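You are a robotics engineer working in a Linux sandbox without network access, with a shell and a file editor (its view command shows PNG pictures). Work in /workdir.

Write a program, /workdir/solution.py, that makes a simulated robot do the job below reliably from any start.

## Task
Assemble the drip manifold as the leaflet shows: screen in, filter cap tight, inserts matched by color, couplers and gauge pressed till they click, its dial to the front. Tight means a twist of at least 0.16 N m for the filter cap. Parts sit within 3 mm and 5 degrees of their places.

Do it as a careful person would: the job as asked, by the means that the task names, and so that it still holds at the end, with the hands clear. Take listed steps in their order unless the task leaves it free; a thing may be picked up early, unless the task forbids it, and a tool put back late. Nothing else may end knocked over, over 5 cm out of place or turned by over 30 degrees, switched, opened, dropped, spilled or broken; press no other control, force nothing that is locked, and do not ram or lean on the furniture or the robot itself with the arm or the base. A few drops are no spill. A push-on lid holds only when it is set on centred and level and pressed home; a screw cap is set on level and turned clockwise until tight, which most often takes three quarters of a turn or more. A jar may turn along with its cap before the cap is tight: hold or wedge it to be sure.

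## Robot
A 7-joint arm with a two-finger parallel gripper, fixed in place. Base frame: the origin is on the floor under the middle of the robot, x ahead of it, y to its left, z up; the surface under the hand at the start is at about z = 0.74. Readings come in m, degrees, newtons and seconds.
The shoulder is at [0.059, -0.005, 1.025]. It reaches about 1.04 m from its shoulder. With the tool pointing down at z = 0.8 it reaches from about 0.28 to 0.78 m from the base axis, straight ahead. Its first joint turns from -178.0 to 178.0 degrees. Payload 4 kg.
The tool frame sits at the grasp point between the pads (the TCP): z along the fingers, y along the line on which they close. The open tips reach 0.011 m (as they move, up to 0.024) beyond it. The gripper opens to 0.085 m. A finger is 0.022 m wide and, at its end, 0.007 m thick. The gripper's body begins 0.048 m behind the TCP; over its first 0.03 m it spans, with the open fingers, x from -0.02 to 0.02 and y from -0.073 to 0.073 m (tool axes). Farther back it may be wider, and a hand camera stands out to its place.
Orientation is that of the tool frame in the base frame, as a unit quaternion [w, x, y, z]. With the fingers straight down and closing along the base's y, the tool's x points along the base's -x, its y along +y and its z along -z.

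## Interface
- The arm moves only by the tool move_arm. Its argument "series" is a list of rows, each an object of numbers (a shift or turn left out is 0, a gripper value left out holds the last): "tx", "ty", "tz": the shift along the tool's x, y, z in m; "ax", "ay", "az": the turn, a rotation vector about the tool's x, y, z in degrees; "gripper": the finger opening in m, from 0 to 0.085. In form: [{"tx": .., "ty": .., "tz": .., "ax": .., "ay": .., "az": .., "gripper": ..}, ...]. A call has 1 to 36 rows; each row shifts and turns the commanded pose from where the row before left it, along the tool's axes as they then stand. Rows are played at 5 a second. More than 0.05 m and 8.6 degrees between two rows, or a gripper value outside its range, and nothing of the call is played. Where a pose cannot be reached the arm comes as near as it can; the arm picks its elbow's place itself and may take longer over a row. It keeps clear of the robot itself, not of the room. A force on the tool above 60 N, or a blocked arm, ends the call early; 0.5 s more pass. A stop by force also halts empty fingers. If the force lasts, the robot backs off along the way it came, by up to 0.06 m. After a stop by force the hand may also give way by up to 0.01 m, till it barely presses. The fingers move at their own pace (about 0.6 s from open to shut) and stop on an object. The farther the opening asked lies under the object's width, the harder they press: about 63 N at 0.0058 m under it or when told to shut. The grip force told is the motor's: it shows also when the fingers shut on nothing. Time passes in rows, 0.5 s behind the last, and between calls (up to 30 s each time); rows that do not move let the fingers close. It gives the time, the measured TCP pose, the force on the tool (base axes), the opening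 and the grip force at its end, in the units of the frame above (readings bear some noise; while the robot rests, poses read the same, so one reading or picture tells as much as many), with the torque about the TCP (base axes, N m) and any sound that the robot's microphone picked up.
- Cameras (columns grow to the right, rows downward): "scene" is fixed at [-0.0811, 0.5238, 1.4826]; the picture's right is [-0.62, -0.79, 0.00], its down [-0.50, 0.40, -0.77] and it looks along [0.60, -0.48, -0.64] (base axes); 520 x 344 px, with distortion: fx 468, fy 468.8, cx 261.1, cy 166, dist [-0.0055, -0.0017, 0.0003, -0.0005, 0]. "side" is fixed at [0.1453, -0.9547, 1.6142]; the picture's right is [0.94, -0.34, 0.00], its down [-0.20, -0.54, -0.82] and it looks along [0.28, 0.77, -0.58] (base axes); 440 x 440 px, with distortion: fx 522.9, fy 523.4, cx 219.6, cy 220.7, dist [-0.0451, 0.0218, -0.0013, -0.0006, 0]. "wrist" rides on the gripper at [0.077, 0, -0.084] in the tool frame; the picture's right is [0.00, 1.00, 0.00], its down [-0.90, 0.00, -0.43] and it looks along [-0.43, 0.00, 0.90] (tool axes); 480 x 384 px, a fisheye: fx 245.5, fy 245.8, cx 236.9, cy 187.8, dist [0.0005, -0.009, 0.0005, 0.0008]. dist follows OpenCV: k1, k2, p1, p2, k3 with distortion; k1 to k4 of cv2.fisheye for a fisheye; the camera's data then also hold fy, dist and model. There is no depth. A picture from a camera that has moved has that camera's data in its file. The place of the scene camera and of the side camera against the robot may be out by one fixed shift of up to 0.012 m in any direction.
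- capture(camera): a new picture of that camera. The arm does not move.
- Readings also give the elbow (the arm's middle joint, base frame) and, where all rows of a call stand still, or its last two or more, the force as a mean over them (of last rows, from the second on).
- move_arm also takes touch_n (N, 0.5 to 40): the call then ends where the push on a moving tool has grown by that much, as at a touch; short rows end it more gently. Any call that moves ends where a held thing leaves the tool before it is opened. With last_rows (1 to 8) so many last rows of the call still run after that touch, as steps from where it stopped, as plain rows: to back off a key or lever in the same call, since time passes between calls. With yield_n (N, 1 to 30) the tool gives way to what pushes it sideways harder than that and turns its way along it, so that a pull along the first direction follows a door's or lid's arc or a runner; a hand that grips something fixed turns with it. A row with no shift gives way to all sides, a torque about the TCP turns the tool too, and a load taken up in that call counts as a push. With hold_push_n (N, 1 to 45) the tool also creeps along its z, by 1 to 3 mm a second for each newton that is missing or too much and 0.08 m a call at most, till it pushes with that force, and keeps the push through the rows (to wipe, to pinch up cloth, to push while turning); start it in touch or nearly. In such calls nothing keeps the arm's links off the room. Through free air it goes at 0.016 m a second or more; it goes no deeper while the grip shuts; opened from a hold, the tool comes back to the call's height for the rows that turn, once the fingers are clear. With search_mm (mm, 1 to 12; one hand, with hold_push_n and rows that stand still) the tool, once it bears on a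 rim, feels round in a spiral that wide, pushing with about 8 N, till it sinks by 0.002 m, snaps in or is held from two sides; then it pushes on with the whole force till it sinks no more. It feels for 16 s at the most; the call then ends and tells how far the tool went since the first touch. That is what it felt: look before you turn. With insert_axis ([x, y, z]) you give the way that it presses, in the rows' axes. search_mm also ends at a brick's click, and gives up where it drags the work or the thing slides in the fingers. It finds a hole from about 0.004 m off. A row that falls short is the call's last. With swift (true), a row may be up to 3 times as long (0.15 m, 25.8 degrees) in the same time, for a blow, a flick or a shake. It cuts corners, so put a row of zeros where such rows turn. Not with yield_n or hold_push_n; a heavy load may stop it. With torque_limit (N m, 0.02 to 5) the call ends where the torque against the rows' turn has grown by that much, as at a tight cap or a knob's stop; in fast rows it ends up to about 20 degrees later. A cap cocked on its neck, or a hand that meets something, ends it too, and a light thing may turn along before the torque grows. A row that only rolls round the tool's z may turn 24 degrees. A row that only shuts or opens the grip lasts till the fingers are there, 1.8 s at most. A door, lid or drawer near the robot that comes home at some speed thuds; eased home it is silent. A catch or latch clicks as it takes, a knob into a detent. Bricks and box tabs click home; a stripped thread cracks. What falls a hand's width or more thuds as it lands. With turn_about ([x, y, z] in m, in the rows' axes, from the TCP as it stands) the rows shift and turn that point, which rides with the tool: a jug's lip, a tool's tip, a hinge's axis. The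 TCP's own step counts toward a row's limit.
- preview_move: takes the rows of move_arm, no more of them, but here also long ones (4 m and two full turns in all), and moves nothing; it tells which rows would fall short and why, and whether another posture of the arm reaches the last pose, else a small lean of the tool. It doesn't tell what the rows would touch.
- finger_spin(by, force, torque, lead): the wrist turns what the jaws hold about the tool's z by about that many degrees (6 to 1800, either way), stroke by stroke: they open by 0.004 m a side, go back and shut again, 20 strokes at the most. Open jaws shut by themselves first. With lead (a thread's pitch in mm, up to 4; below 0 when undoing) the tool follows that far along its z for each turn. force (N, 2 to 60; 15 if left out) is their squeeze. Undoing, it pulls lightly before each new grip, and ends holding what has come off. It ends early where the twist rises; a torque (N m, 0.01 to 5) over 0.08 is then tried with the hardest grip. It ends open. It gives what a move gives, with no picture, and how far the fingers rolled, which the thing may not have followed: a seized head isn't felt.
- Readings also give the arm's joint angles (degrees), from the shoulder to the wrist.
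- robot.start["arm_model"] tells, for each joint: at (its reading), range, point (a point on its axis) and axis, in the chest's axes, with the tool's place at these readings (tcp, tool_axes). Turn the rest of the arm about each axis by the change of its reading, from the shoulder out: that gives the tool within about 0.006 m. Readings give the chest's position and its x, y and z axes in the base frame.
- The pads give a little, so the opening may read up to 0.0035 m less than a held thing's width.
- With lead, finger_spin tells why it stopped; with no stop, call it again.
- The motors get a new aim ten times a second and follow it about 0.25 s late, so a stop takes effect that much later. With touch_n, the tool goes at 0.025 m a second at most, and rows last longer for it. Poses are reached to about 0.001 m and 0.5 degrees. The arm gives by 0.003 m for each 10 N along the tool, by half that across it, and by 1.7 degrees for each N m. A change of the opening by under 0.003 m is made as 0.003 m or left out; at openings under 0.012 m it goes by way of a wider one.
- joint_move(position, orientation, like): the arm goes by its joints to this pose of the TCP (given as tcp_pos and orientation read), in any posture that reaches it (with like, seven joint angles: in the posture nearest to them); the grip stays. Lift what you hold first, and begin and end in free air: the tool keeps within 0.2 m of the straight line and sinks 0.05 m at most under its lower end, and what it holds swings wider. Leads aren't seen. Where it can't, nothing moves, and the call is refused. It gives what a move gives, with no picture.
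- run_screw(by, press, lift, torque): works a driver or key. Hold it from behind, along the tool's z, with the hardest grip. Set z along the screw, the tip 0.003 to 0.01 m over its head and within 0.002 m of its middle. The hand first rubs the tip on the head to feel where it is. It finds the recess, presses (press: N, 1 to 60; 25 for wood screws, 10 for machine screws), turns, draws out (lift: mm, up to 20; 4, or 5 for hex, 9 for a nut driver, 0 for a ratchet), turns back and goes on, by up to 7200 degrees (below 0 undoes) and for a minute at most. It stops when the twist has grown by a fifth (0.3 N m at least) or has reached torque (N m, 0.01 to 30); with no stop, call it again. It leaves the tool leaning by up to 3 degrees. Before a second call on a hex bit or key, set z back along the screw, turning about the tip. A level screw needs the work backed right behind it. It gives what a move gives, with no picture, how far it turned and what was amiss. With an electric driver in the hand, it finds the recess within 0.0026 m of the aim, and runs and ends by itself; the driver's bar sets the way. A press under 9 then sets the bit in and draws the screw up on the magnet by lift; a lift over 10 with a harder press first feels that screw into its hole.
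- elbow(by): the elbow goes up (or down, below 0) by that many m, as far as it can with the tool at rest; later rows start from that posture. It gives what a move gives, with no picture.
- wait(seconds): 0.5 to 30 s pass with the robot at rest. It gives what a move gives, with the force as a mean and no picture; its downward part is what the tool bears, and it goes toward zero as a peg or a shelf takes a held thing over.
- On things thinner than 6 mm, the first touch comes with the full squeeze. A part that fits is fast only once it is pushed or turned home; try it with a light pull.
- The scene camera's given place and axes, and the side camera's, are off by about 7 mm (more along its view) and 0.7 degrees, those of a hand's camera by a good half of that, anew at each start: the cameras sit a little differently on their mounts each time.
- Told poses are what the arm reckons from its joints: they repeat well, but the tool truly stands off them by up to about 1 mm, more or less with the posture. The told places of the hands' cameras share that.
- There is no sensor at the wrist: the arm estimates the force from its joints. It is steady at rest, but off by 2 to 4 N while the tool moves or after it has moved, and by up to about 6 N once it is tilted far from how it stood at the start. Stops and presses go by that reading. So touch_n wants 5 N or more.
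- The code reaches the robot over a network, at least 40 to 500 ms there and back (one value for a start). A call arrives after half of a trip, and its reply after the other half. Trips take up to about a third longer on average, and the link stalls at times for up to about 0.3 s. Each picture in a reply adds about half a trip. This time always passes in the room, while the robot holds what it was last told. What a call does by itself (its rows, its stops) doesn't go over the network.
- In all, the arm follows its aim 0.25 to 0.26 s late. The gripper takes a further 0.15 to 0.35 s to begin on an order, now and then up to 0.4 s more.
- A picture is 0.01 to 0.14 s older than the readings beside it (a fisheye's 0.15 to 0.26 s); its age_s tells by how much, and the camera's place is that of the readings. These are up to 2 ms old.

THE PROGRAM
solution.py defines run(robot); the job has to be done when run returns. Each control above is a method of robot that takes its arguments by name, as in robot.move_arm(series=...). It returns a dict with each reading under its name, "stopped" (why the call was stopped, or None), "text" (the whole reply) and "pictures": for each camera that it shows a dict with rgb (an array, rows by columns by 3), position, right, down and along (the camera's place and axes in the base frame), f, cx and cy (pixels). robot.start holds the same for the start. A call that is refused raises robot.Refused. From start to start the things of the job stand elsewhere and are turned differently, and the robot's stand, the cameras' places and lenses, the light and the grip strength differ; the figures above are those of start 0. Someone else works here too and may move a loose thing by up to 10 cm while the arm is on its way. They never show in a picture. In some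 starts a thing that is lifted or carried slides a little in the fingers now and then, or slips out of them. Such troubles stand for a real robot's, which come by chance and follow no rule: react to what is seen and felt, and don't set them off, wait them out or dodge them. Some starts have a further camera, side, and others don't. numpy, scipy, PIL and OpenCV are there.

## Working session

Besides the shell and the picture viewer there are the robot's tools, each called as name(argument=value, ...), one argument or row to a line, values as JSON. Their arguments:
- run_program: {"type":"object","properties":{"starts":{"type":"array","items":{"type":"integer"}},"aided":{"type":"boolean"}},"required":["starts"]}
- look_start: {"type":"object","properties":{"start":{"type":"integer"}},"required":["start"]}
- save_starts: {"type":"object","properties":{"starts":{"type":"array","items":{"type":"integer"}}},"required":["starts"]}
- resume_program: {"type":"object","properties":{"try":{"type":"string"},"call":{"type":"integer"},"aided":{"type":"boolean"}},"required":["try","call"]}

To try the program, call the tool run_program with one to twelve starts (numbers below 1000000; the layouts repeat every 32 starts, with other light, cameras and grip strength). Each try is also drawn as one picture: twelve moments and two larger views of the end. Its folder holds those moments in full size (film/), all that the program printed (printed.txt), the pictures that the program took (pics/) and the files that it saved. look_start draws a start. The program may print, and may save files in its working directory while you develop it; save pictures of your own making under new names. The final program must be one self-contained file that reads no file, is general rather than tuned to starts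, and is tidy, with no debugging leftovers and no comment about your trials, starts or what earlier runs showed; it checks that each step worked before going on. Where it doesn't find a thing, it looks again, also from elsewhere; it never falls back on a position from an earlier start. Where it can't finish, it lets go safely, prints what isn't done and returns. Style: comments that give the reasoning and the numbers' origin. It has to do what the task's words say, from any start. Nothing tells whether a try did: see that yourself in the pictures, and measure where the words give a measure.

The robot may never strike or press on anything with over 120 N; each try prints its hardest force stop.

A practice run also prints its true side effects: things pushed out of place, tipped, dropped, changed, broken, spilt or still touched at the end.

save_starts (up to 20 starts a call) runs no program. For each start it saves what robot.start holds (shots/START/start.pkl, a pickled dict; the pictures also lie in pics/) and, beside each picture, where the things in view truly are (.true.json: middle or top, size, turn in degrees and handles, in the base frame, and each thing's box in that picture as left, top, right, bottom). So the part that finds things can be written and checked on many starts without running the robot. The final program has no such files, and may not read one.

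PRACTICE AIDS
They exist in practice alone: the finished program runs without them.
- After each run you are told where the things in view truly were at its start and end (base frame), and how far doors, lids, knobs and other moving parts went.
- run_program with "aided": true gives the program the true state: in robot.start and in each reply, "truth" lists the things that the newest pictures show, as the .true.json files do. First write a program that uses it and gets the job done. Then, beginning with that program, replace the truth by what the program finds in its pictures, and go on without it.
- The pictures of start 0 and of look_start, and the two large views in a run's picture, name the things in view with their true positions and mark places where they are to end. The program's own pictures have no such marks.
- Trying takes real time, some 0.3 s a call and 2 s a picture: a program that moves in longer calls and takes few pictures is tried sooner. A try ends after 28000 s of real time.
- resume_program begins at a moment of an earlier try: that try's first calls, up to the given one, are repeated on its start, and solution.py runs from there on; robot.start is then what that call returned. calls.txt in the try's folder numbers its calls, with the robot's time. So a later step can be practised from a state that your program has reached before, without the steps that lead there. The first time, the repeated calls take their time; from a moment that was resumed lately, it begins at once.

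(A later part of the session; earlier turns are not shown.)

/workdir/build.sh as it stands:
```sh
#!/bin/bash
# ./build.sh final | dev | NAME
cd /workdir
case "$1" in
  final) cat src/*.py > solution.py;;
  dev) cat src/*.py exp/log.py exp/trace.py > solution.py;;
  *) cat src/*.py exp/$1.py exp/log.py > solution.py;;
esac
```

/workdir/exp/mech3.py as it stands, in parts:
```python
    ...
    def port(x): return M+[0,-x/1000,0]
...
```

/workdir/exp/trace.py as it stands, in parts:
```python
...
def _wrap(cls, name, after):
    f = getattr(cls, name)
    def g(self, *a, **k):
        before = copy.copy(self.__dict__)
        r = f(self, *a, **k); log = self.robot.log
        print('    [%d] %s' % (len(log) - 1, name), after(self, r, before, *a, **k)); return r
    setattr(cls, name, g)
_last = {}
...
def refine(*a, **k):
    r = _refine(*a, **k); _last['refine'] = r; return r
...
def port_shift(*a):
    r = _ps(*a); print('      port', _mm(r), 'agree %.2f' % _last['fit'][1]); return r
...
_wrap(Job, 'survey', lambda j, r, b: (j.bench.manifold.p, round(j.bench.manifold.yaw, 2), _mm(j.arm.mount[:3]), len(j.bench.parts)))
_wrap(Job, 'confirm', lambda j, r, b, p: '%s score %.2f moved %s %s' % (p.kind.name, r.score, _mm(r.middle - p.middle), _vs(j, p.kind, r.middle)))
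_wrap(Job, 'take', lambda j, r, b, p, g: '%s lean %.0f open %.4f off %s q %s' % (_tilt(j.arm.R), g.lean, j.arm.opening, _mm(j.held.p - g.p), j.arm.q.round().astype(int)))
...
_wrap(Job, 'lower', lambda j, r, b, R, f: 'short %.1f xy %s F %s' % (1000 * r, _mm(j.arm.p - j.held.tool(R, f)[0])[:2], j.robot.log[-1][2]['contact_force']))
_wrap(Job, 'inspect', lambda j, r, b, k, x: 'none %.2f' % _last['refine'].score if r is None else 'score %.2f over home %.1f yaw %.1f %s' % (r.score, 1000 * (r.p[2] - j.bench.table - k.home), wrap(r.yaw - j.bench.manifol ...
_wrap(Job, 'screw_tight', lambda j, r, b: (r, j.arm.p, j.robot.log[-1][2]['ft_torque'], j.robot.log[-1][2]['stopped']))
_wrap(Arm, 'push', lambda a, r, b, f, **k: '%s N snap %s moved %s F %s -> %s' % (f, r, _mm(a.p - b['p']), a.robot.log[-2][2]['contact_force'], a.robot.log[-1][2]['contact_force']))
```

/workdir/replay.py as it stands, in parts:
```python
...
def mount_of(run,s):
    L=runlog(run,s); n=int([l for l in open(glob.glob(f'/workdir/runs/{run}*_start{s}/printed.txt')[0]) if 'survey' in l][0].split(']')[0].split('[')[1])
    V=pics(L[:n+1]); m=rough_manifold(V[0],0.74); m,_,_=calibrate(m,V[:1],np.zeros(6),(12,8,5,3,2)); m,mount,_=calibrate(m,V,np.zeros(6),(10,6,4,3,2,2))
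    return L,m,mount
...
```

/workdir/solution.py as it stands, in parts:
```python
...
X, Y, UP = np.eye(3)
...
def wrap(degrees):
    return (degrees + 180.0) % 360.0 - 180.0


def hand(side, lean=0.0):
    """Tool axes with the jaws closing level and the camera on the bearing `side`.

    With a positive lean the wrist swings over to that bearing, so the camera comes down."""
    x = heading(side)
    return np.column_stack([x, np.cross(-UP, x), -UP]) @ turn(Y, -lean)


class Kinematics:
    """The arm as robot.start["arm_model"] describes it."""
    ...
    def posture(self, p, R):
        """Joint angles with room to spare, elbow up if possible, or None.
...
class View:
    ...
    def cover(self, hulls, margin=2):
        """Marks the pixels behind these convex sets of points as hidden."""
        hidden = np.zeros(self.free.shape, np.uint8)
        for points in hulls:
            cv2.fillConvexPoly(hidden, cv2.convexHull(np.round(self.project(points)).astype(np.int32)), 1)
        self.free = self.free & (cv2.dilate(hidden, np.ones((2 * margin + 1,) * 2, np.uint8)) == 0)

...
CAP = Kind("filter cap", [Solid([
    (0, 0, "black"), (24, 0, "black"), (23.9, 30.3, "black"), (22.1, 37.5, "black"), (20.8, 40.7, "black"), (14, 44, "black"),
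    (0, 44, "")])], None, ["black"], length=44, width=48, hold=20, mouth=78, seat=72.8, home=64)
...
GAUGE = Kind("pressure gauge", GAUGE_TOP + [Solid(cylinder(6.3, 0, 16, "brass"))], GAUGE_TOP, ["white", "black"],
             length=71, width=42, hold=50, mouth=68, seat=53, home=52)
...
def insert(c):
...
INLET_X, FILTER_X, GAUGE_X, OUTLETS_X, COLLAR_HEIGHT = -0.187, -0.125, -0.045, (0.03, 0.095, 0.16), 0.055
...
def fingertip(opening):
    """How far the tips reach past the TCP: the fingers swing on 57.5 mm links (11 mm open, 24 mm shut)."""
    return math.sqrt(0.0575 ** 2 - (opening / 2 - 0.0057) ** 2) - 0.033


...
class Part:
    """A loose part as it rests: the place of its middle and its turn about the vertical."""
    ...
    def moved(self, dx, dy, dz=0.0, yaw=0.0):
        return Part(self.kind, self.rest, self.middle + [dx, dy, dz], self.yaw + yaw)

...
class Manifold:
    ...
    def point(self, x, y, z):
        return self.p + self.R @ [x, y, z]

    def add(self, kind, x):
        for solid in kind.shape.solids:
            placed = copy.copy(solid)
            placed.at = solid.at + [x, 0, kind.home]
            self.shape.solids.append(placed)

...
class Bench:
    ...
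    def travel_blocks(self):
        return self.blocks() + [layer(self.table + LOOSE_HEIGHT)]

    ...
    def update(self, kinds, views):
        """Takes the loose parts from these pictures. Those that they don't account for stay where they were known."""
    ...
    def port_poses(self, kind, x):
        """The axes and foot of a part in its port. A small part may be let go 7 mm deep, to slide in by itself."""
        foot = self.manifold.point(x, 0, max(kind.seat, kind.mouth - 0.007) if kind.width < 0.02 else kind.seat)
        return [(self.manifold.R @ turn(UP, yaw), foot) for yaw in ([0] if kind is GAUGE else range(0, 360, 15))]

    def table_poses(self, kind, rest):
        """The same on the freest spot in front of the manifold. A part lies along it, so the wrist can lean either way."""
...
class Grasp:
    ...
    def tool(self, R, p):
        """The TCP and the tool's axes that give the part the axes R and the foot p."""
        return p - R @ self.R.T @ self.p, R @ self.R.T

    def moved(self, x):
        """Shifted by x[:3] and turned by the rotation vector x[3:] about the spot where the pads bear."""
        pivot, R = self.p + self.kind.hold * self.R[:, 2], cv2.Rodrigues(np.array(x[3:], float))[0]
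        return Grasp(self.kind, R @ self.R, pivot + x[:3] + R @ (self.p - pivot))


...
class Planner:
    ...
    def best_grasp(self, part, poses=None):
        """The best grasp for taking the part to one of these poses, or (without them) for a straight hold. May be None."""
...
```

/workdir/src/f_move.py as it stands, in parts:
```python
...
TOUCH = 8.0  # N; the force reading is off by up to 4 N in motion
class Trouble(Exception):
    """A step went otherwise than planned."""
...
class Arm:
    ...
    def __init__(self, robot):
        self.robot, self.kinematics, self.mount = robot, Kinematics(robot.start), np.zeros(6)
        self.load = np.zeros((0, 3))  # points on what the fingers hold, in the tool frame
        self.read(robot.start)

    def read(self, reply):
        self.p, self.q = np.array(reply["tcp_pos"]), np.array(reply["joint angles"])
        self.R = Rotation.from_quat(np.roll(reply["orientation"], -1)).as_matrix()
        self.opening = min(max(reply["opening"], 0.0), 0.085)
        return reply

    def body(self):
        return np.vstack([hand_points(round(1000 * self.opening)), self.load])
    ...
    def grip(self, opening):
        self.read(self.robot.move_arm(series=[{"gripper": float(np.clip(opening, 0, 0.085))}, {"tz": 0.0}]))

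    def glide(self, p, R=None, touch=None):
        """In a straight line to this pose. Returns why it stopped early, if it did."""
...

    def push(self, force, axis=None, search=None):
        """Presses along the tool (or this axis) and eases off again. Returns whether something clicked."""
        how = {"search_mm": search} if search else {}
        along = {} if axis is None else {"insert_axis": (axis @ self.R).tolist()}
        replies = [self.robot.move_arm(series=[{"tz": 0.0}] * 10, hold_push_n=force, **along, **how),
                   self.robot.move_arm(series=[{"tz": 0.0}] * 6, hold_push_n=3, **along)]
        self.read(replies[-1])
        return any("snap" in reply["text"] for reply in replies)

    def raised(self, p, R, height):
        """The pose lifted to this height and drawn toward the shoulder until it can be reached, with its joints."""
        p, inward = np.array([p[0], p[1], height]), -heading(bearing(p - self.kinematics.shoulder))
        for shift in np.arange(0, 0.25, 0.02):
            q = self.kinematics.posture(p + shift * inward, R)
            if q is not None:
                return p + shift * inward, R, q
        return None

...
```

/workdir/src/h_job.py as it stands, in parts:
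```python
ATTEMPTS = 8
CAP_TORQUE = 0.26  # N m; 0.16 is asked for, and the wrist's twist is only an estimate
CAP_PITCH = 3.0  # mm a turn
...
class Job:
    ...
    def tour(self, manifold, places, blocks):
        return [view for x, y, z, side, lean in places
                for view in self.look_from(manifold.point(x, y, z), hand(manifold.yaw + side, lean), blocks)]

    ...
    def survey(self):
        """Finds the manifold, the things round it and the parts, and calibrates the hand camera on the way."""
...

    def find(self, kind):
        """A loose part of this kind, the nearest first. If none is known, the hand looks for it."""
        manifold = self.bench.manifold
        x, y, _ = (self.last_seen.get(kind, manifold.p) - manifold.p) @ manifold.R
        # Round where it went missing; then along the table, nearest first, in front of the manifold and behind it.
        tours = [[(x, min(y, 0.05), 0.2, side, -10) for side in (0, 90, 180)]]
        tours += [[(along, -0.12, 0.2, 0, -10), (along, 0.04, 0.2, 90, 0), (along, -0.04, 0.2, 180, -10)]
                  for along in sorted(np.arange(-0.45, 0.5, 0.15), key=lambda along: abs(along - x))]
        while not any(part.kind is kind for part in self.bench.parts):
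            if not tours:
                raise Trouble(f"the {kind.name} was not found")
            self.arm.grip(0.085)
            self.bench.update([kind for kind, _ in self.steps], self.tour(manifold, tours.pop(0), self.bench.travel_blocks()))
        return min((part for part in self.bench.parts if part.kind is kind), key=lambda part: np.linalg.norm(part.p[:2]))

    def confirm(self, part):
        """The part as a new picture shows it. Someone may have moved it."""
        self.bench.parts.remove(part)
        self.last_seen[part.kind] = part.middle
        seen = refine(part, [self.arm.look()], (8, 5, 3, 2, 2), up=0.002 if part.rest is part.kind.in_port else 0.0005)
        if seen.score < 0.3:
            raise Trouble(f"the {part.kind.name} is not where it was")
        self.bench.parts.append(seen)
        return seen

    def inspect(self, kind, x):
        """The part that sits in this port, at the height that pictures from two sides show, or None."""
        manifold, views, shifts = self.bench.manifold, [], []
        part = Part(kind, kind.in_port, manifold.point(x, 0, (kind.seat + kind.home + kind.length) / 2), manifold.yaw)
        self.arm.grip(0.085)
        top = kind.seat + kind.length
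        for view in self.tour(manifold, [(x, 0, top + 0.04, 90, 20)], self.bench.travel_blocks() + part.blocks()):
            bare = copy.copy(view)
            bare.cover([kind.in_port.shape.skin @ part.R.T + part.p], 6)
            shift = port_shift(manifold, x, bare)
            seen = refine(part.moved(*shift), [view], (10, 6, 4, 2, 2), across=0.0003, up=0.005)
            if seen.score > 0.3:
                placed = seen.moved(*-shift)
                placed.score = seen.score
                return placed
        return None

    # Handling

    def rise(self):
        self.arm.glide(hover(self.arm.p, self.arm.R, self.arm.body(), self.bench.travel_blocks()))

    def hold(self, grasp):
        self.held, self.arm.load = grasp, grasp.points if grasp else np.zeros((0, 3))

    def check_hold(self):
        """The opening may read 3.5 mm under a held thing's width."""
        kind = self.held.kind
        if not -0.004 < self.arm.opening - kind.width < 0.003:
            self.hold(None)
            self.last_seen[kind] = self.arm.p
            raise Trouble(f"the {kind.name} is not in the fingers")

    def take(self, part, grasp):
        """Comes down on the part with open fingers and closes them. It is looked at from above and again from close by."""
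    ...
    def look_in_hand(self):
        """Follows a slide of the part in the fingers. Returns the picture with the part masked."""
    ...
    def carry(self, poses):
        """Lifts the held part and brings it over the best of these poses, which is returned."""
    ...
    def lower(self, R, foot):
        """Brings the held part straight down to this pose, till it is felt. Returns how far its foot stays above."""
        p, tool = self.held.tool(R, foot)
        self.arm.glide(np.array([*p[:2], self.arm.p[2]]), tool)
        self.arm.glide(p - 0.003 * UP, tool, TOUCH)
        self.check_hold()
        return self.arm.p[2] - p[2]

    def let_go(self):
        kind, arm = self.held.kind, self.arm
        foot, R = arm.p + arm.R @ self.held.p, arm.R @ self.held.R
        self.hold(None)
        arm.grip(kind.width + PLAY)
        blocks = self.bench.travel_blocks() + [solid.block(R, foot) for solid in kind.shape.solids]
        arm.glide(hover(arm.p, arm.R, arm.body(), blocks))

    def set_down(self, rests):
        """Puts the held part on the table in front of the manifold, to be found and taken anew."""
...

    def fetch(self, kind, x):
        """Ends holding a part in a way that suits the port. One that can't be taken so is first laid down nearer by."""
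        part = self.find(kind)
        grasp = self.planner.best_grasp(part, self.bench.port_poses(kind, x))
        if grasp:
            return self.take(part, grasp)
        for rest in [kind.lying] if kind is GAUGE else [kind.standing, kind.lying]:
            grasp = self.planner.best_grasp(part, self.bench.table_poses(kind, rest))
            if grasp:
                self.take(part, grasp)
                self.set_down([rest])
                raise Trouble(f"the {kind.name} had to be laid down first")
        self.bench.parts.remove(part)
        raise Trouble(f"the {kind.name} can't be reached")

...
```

```bash
cd /workdir && python3 - <<'E'
import re
p='src/f_move.py'; s=open(p).read()
s=s.replace('''        self.load = np.zeros((0, 3))  # points on what the fingers hold, in the tool frame
''','''        self.load = np.zeros((0, 3))  # points on what the fingers hold, in the tool frame
        self.clicked = False
''')
s=s.replace('''        self.opening = min(max(reply["opening"], 0.0), 0.085)
        return reply
''','''        self.opening = min(max(reply["opening"], 0.0), 0.085)
        self.clicked |= "snap" in str(reply.get("heard"))
        return reply
''')
a=s.index('    def push('); b=s.index('    def raised(')
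s=s[:a]+'''    def push(self, force, axis=None, search=None):
        """Presses along the tool (or this axis) and eases off again."""
        how = {"search_mm": search} if search else {}
        along = {} if axis is None else {"insert_axis": (axis @ self.R).tolist()}
        self.read(self.robot.move_arm(series=[{"tz": 0.0}] * 10, hold_push_n=min(force, 45), **along, **how))
        if force > 45 and not self.clicked:
            # That is the most the arm holds by itself. The rest comes from its give, 0.3 mm for each newton.
            self.read(self.robot.move_arm(series=[{"tz": 0.0003 * (force - 45) / 3}] * 3 + [{"tz": 0.0}] * 3))
        self.read(self.robot.move_arm(series=[{"tz": 0.0}] * 6, hold_push_n=3, **along))

'''+s[b:]
open(p,'w').write(s)

p='src/h_job.py'; s=open(p).read()
a=s.index('    def find(self, kind):'); b=s.index('    def confirm(')
s=s[:a]+'''    def find(self, kind):
        """A loose part of this kind, the nearest first. One that is missing is looked for, as it may lie in the way."""
        manifold, kinds = self.bench.manifold, [kind for kind, _ in self.steps]
        x, y, _ = (self.last_seen.get(kind, manifold.p) - manifold.p) @ manifold.R
        # Round where it went missing; then along the table, nearest first, in front of the manifold and behind it.
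        tours = [[(x, min(y, 0.05), 0.2, side, -10) for side in (0, 90, 180)]]
        tours += [[(along, -0.12, 0.2, 0, -10), (along, 0.04, 0.2, 90, 0), (along, -0.04, 0.2, 180, -10)]
                  for along in sorted(np.arange(-0.45, 0.5, 0.15), key=lambda along: abs(along - x))]
        while len(known := [part for part in self.bench.parts if part.kind is kind]) < kinds.count(kind) and tours:
            self.arm.grip(0.085)
            self.bench.update(kinds, self.tour(manifold, tours.pop(0), self.bench.travel_blocks()))
        if not known:
            raise Trouble(f"the {kind.name} was not found")
        return min(known, key=lambda part: np.linalg.norm(part.p[:2]))

'''+s[b:]
a=s.index('    def inspect('); b=s.index('    # Handling')
s=s[:a]+'''    def inspect(self, kind, x):
        """The part that sits in this port, at the height and turn that a picture from the side shows, or None."""
        manifold = self.bench.manifold
        guesses = [Part(kind, kind.in_port, manifold.point(x, 0, height + kind.length / 2), manifold.yaw + yaw)
                   for height in np.arange(kind.home, kind.mouth, 0.006) for yaw in ((0, -25, 25) if kind is GAUGE else [0])]
        blocks = self.bench.travel_blocks() + guesses[-1].blocks()
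        self.arm.grip(0.085)
        for side in (270, 0, 180) if kind is GAUGE else (90, 0, 180):
            for view in self.tour(manifold, [(x, 0, kind.mouth + kind.length + 0.015, side, 20)], blocks):
                bare = copy.copy(view)
                bare.cover([kind.in_port.shape.skin @ part.R.T + part.p for part in guesses], 4)
                shift = port_shift(manifold, x, bare)
                seen = max((refine(part.moved(*shift), [view], (5, 3, 2, 2), across=0.0003, up=0.004) for part in guesses),
                           key=lambda part: part.score)
                if seen.score > 0.3:
                    placed = seen.moved(*-shift)
                    placed.score = seen.score
                    return placed
        return None

'''+s[b:]
a=s.index('    def fetch(')
s=s[:a]+'''    def free_hand(self):
        """After a trouble: what is still held goes on the table, and the hand gets clear."""
        if self.held:
            try:
                self.set_down(self.held.kind.rests)
            except Trouble as trouble:
                print(f"  {trouble}")
        self.rise()

    def fetch(self, kind, x):
        """Ends holding a part in a way that suits the port. One that can't be taken so is first laid down nearer by."""
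        for _ in range(3):
            part = self.find(kind)
            grasp = self.planner.best_grasp(part, self.bench.port_poses(kind, x))
            if grasp:
                return self.take(part, grasp)
            for rest in [kind.lying] if kind is GAUGE else [kind.standing, kind.lying]:
                grasp = self.planner.best_grasp(part, self.bench.table_poses(kind, rest))
                if grasp:
                    self.take(part, grasp)
                    self.set_down([rest])
                    break
            else:
                self.bench.parts.remove(part)
        raise Trouble(f"the {kind.name} can't be reached")

    def seat(self, x):
        """Sets the held part into its port, by sight and then by feel."""
        kind = self.held.kind
        R, foot = self.carry(self.bench.port_poses(kind, x))
        self.arm.clicked = False
        for _ in range(3):
            shift = port_shift(self.bench.manifold, x, self.look_in_hand())
            short = self.lower(R, foot + shift)
            if short > 0.003:
                self.arm.push(10, axis=-UP, search=5)
                self.check_hold()
                short = self.arm.p[2] - self.held.tool(R, foot + shift)[0][2]
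            if short < 0.004:
                return
            self.rise()
        raise Trouble(f"the {kind.name} won't go into its port")

    def screw_tight(self):
        for _ in range(3):
            reply = self.arm.read(self.robot.finger_spin(by=720, force=20, torque=CAP_TORQUE, lead=CAP_PITCH))
            if "torque" in (reply["stopped"] or ""):
                return True
        return False

    def press_on_top(self, top):
        """With the shut fingertips, for a fit that takes more force than the pads' friction can pass on."""
        self.arm.grip(0)
        self.arm.glide(np.array([*top[:2], self.arm.p[2]]))
        self.arm.glide(top + (fingertip(0) - 0.006) * UP, touch=TOUCH)
        for force in (44, 53):
            if not self.arm.clicked:
                self.arm.push(force)
        self.arm.glide(self.arm.p + 0.03 * UP)

    def fasten(self):
        """Turns or presses the held part home and lets it go. Returns whether it was felt or heard to be fast."""
        arm, kind = self.arm, self.held.kind
        top = arm.p + arm.R @ (self.held.p + kind.length * self.held.R[:, 2])
        if kind is CAP:
            fast = self.screw_tight()
        elif kind.seat == kind.home:
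            arm.push(12)
            fast = True
        else:
            for force in (22, 32):
                if not arm.clicked:
                    arm.push(force)
            fast = arm.clicked
        self.let_go()
        if not fast and kind is not CAP:
            self.press_on_top(top)
            fast = arm.clicked
        return fast

    def sits_right(self, part, height):
        """Within 2.5 mm of this height over the table and 4 degrees of the manifold's bearing (3 and 5 are allowed)."""
        return part.p[2] < self.bench.table + height + 0.0025 and abs(wrap(part.yaw - self.bench.manifold.yaw)) < 4

    def attempt(self, kind, x, placed, anew):
        """One go at a step. A part that is `placed` in its port is gripped straight and, if need be, set in `anew`."""
        if placed:
            grasp = self.planner.best_grasp(placed)
            if grasp is None:
                raise Trouble(f"the {kind.name} can't be gripped in its port")
            self.bench.parts.append(placed)
            self.take(placed, grasp)
            if anew and kind is CAP:
                self.arm.read(self.robot.finger_spin(by=-1440, force=40, lead=-CAP_PITCH))
                self.check_hold()
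        else:
            self.fetch(kind, x)
        if anew:
            self.seat(x)
        if self.held.lean < 5:
            return self.fasten()
        self.let_go()
        return None

    def install(self, kind, x):
        placed, anew = None, True
        for _ in range(ATTEMPTS):
            try:
                fast = self.attempt(kind, x, placed, anew)
            except Trouble as trouble:
                print(f"  {trouble}")
                self.free_hand()
                fast = None
            placed = self.inspect(kind, x)
            if placed and fast and self.sits_right(placed, kind.home):
                return
            # Only a part that sits well and has yet to be fastened stays in.
            anew = not (placed and fast is None and self.sits_right(placed, kind.seat))
        raise Trouble(f"the {kind.name} could not be fitted")

    def do(self):
        self.survey()
        while self.steps:
            kind, x = self.steps[0]
            self.install(kind, x)
            self.bench.manifold.add(*self.steps.pop(0))
            print(f"{kind.name} fitted")


def run(robot):
    job = Job(robot)
    try:
        job.do()
    except (Trouble, robot.Refused) as trouble:
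        print(f"Stopped: {trouble}. Not done: {', '.join(kind.name for kind, _ in job.steps) or 'everything'}.")
'''
open(p,'w').write(s)

p='exp/trace.py'; s=open(p).read()
s=s.replace("'%s N snap %s moved %s F %s -> %s' % (f, r,","'%s N snap %s moved %s F %s -> %s' % (f, a.clicked,")
s=s.replace("'none %.2f' % _last['refine'].score if r is None","'none' if r is None")
s=s.replace("'%s score %.2f moved %s %s' % (p.kind.name, r.score,","'%s score %.2f (agree %.2f) moved %s %s' % (p.kind.name, r.score, _last['fit'][1],")
s+='''_wrap(Job, 'find', lambda j, r, b, k: '%s at %s %s' % (k.name, r.middle, [n for n in ('standing', 'lying', 'in_holder') if getattr(k, n) is r.rest]))
_wrap(Job, 'set_down', lambda j, r, b, k: '')
_wrap(Job, 'press_on_top', lambda j, r, b, t: j.arm.clicked)
_T = Trouble.__init__
def _t(self, *a):
    _T(self, *a)
    if 'not where' in a[0]: print('      (score %.2f agree %.2f)' % (_last['refine'].score, _last['fit'][1]))
Trouble.__init__ = _t
'''
open(p,'w').write(s)
E
./build.sh dev && python3 -c "import ast;ast.parse(open('/workdir/solution.py').read())"; python3 - <<'E'
import sys; sys.path.insert(0,'/workdir')
from replay import *
L,m,mount=mount_of('010',0)
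k=Kinematics(L[0][2])
for side in (270,0,180,90):
    print(side,[k.posture(m.point(x,0,z),hand(m.yaw+side,20)) is not None for x,z in ((GAUGE_X,0.154),(0.16,0.163),(-0.125,0.163))])
print(m.yaw,m.p)
E
```

```text
270 [True, True, True]
0 [True, True, True]
180 [True, True, True]
90 [True, True, True]
-90.06791719912546 [0.5399 0.0893 0.7401]
```

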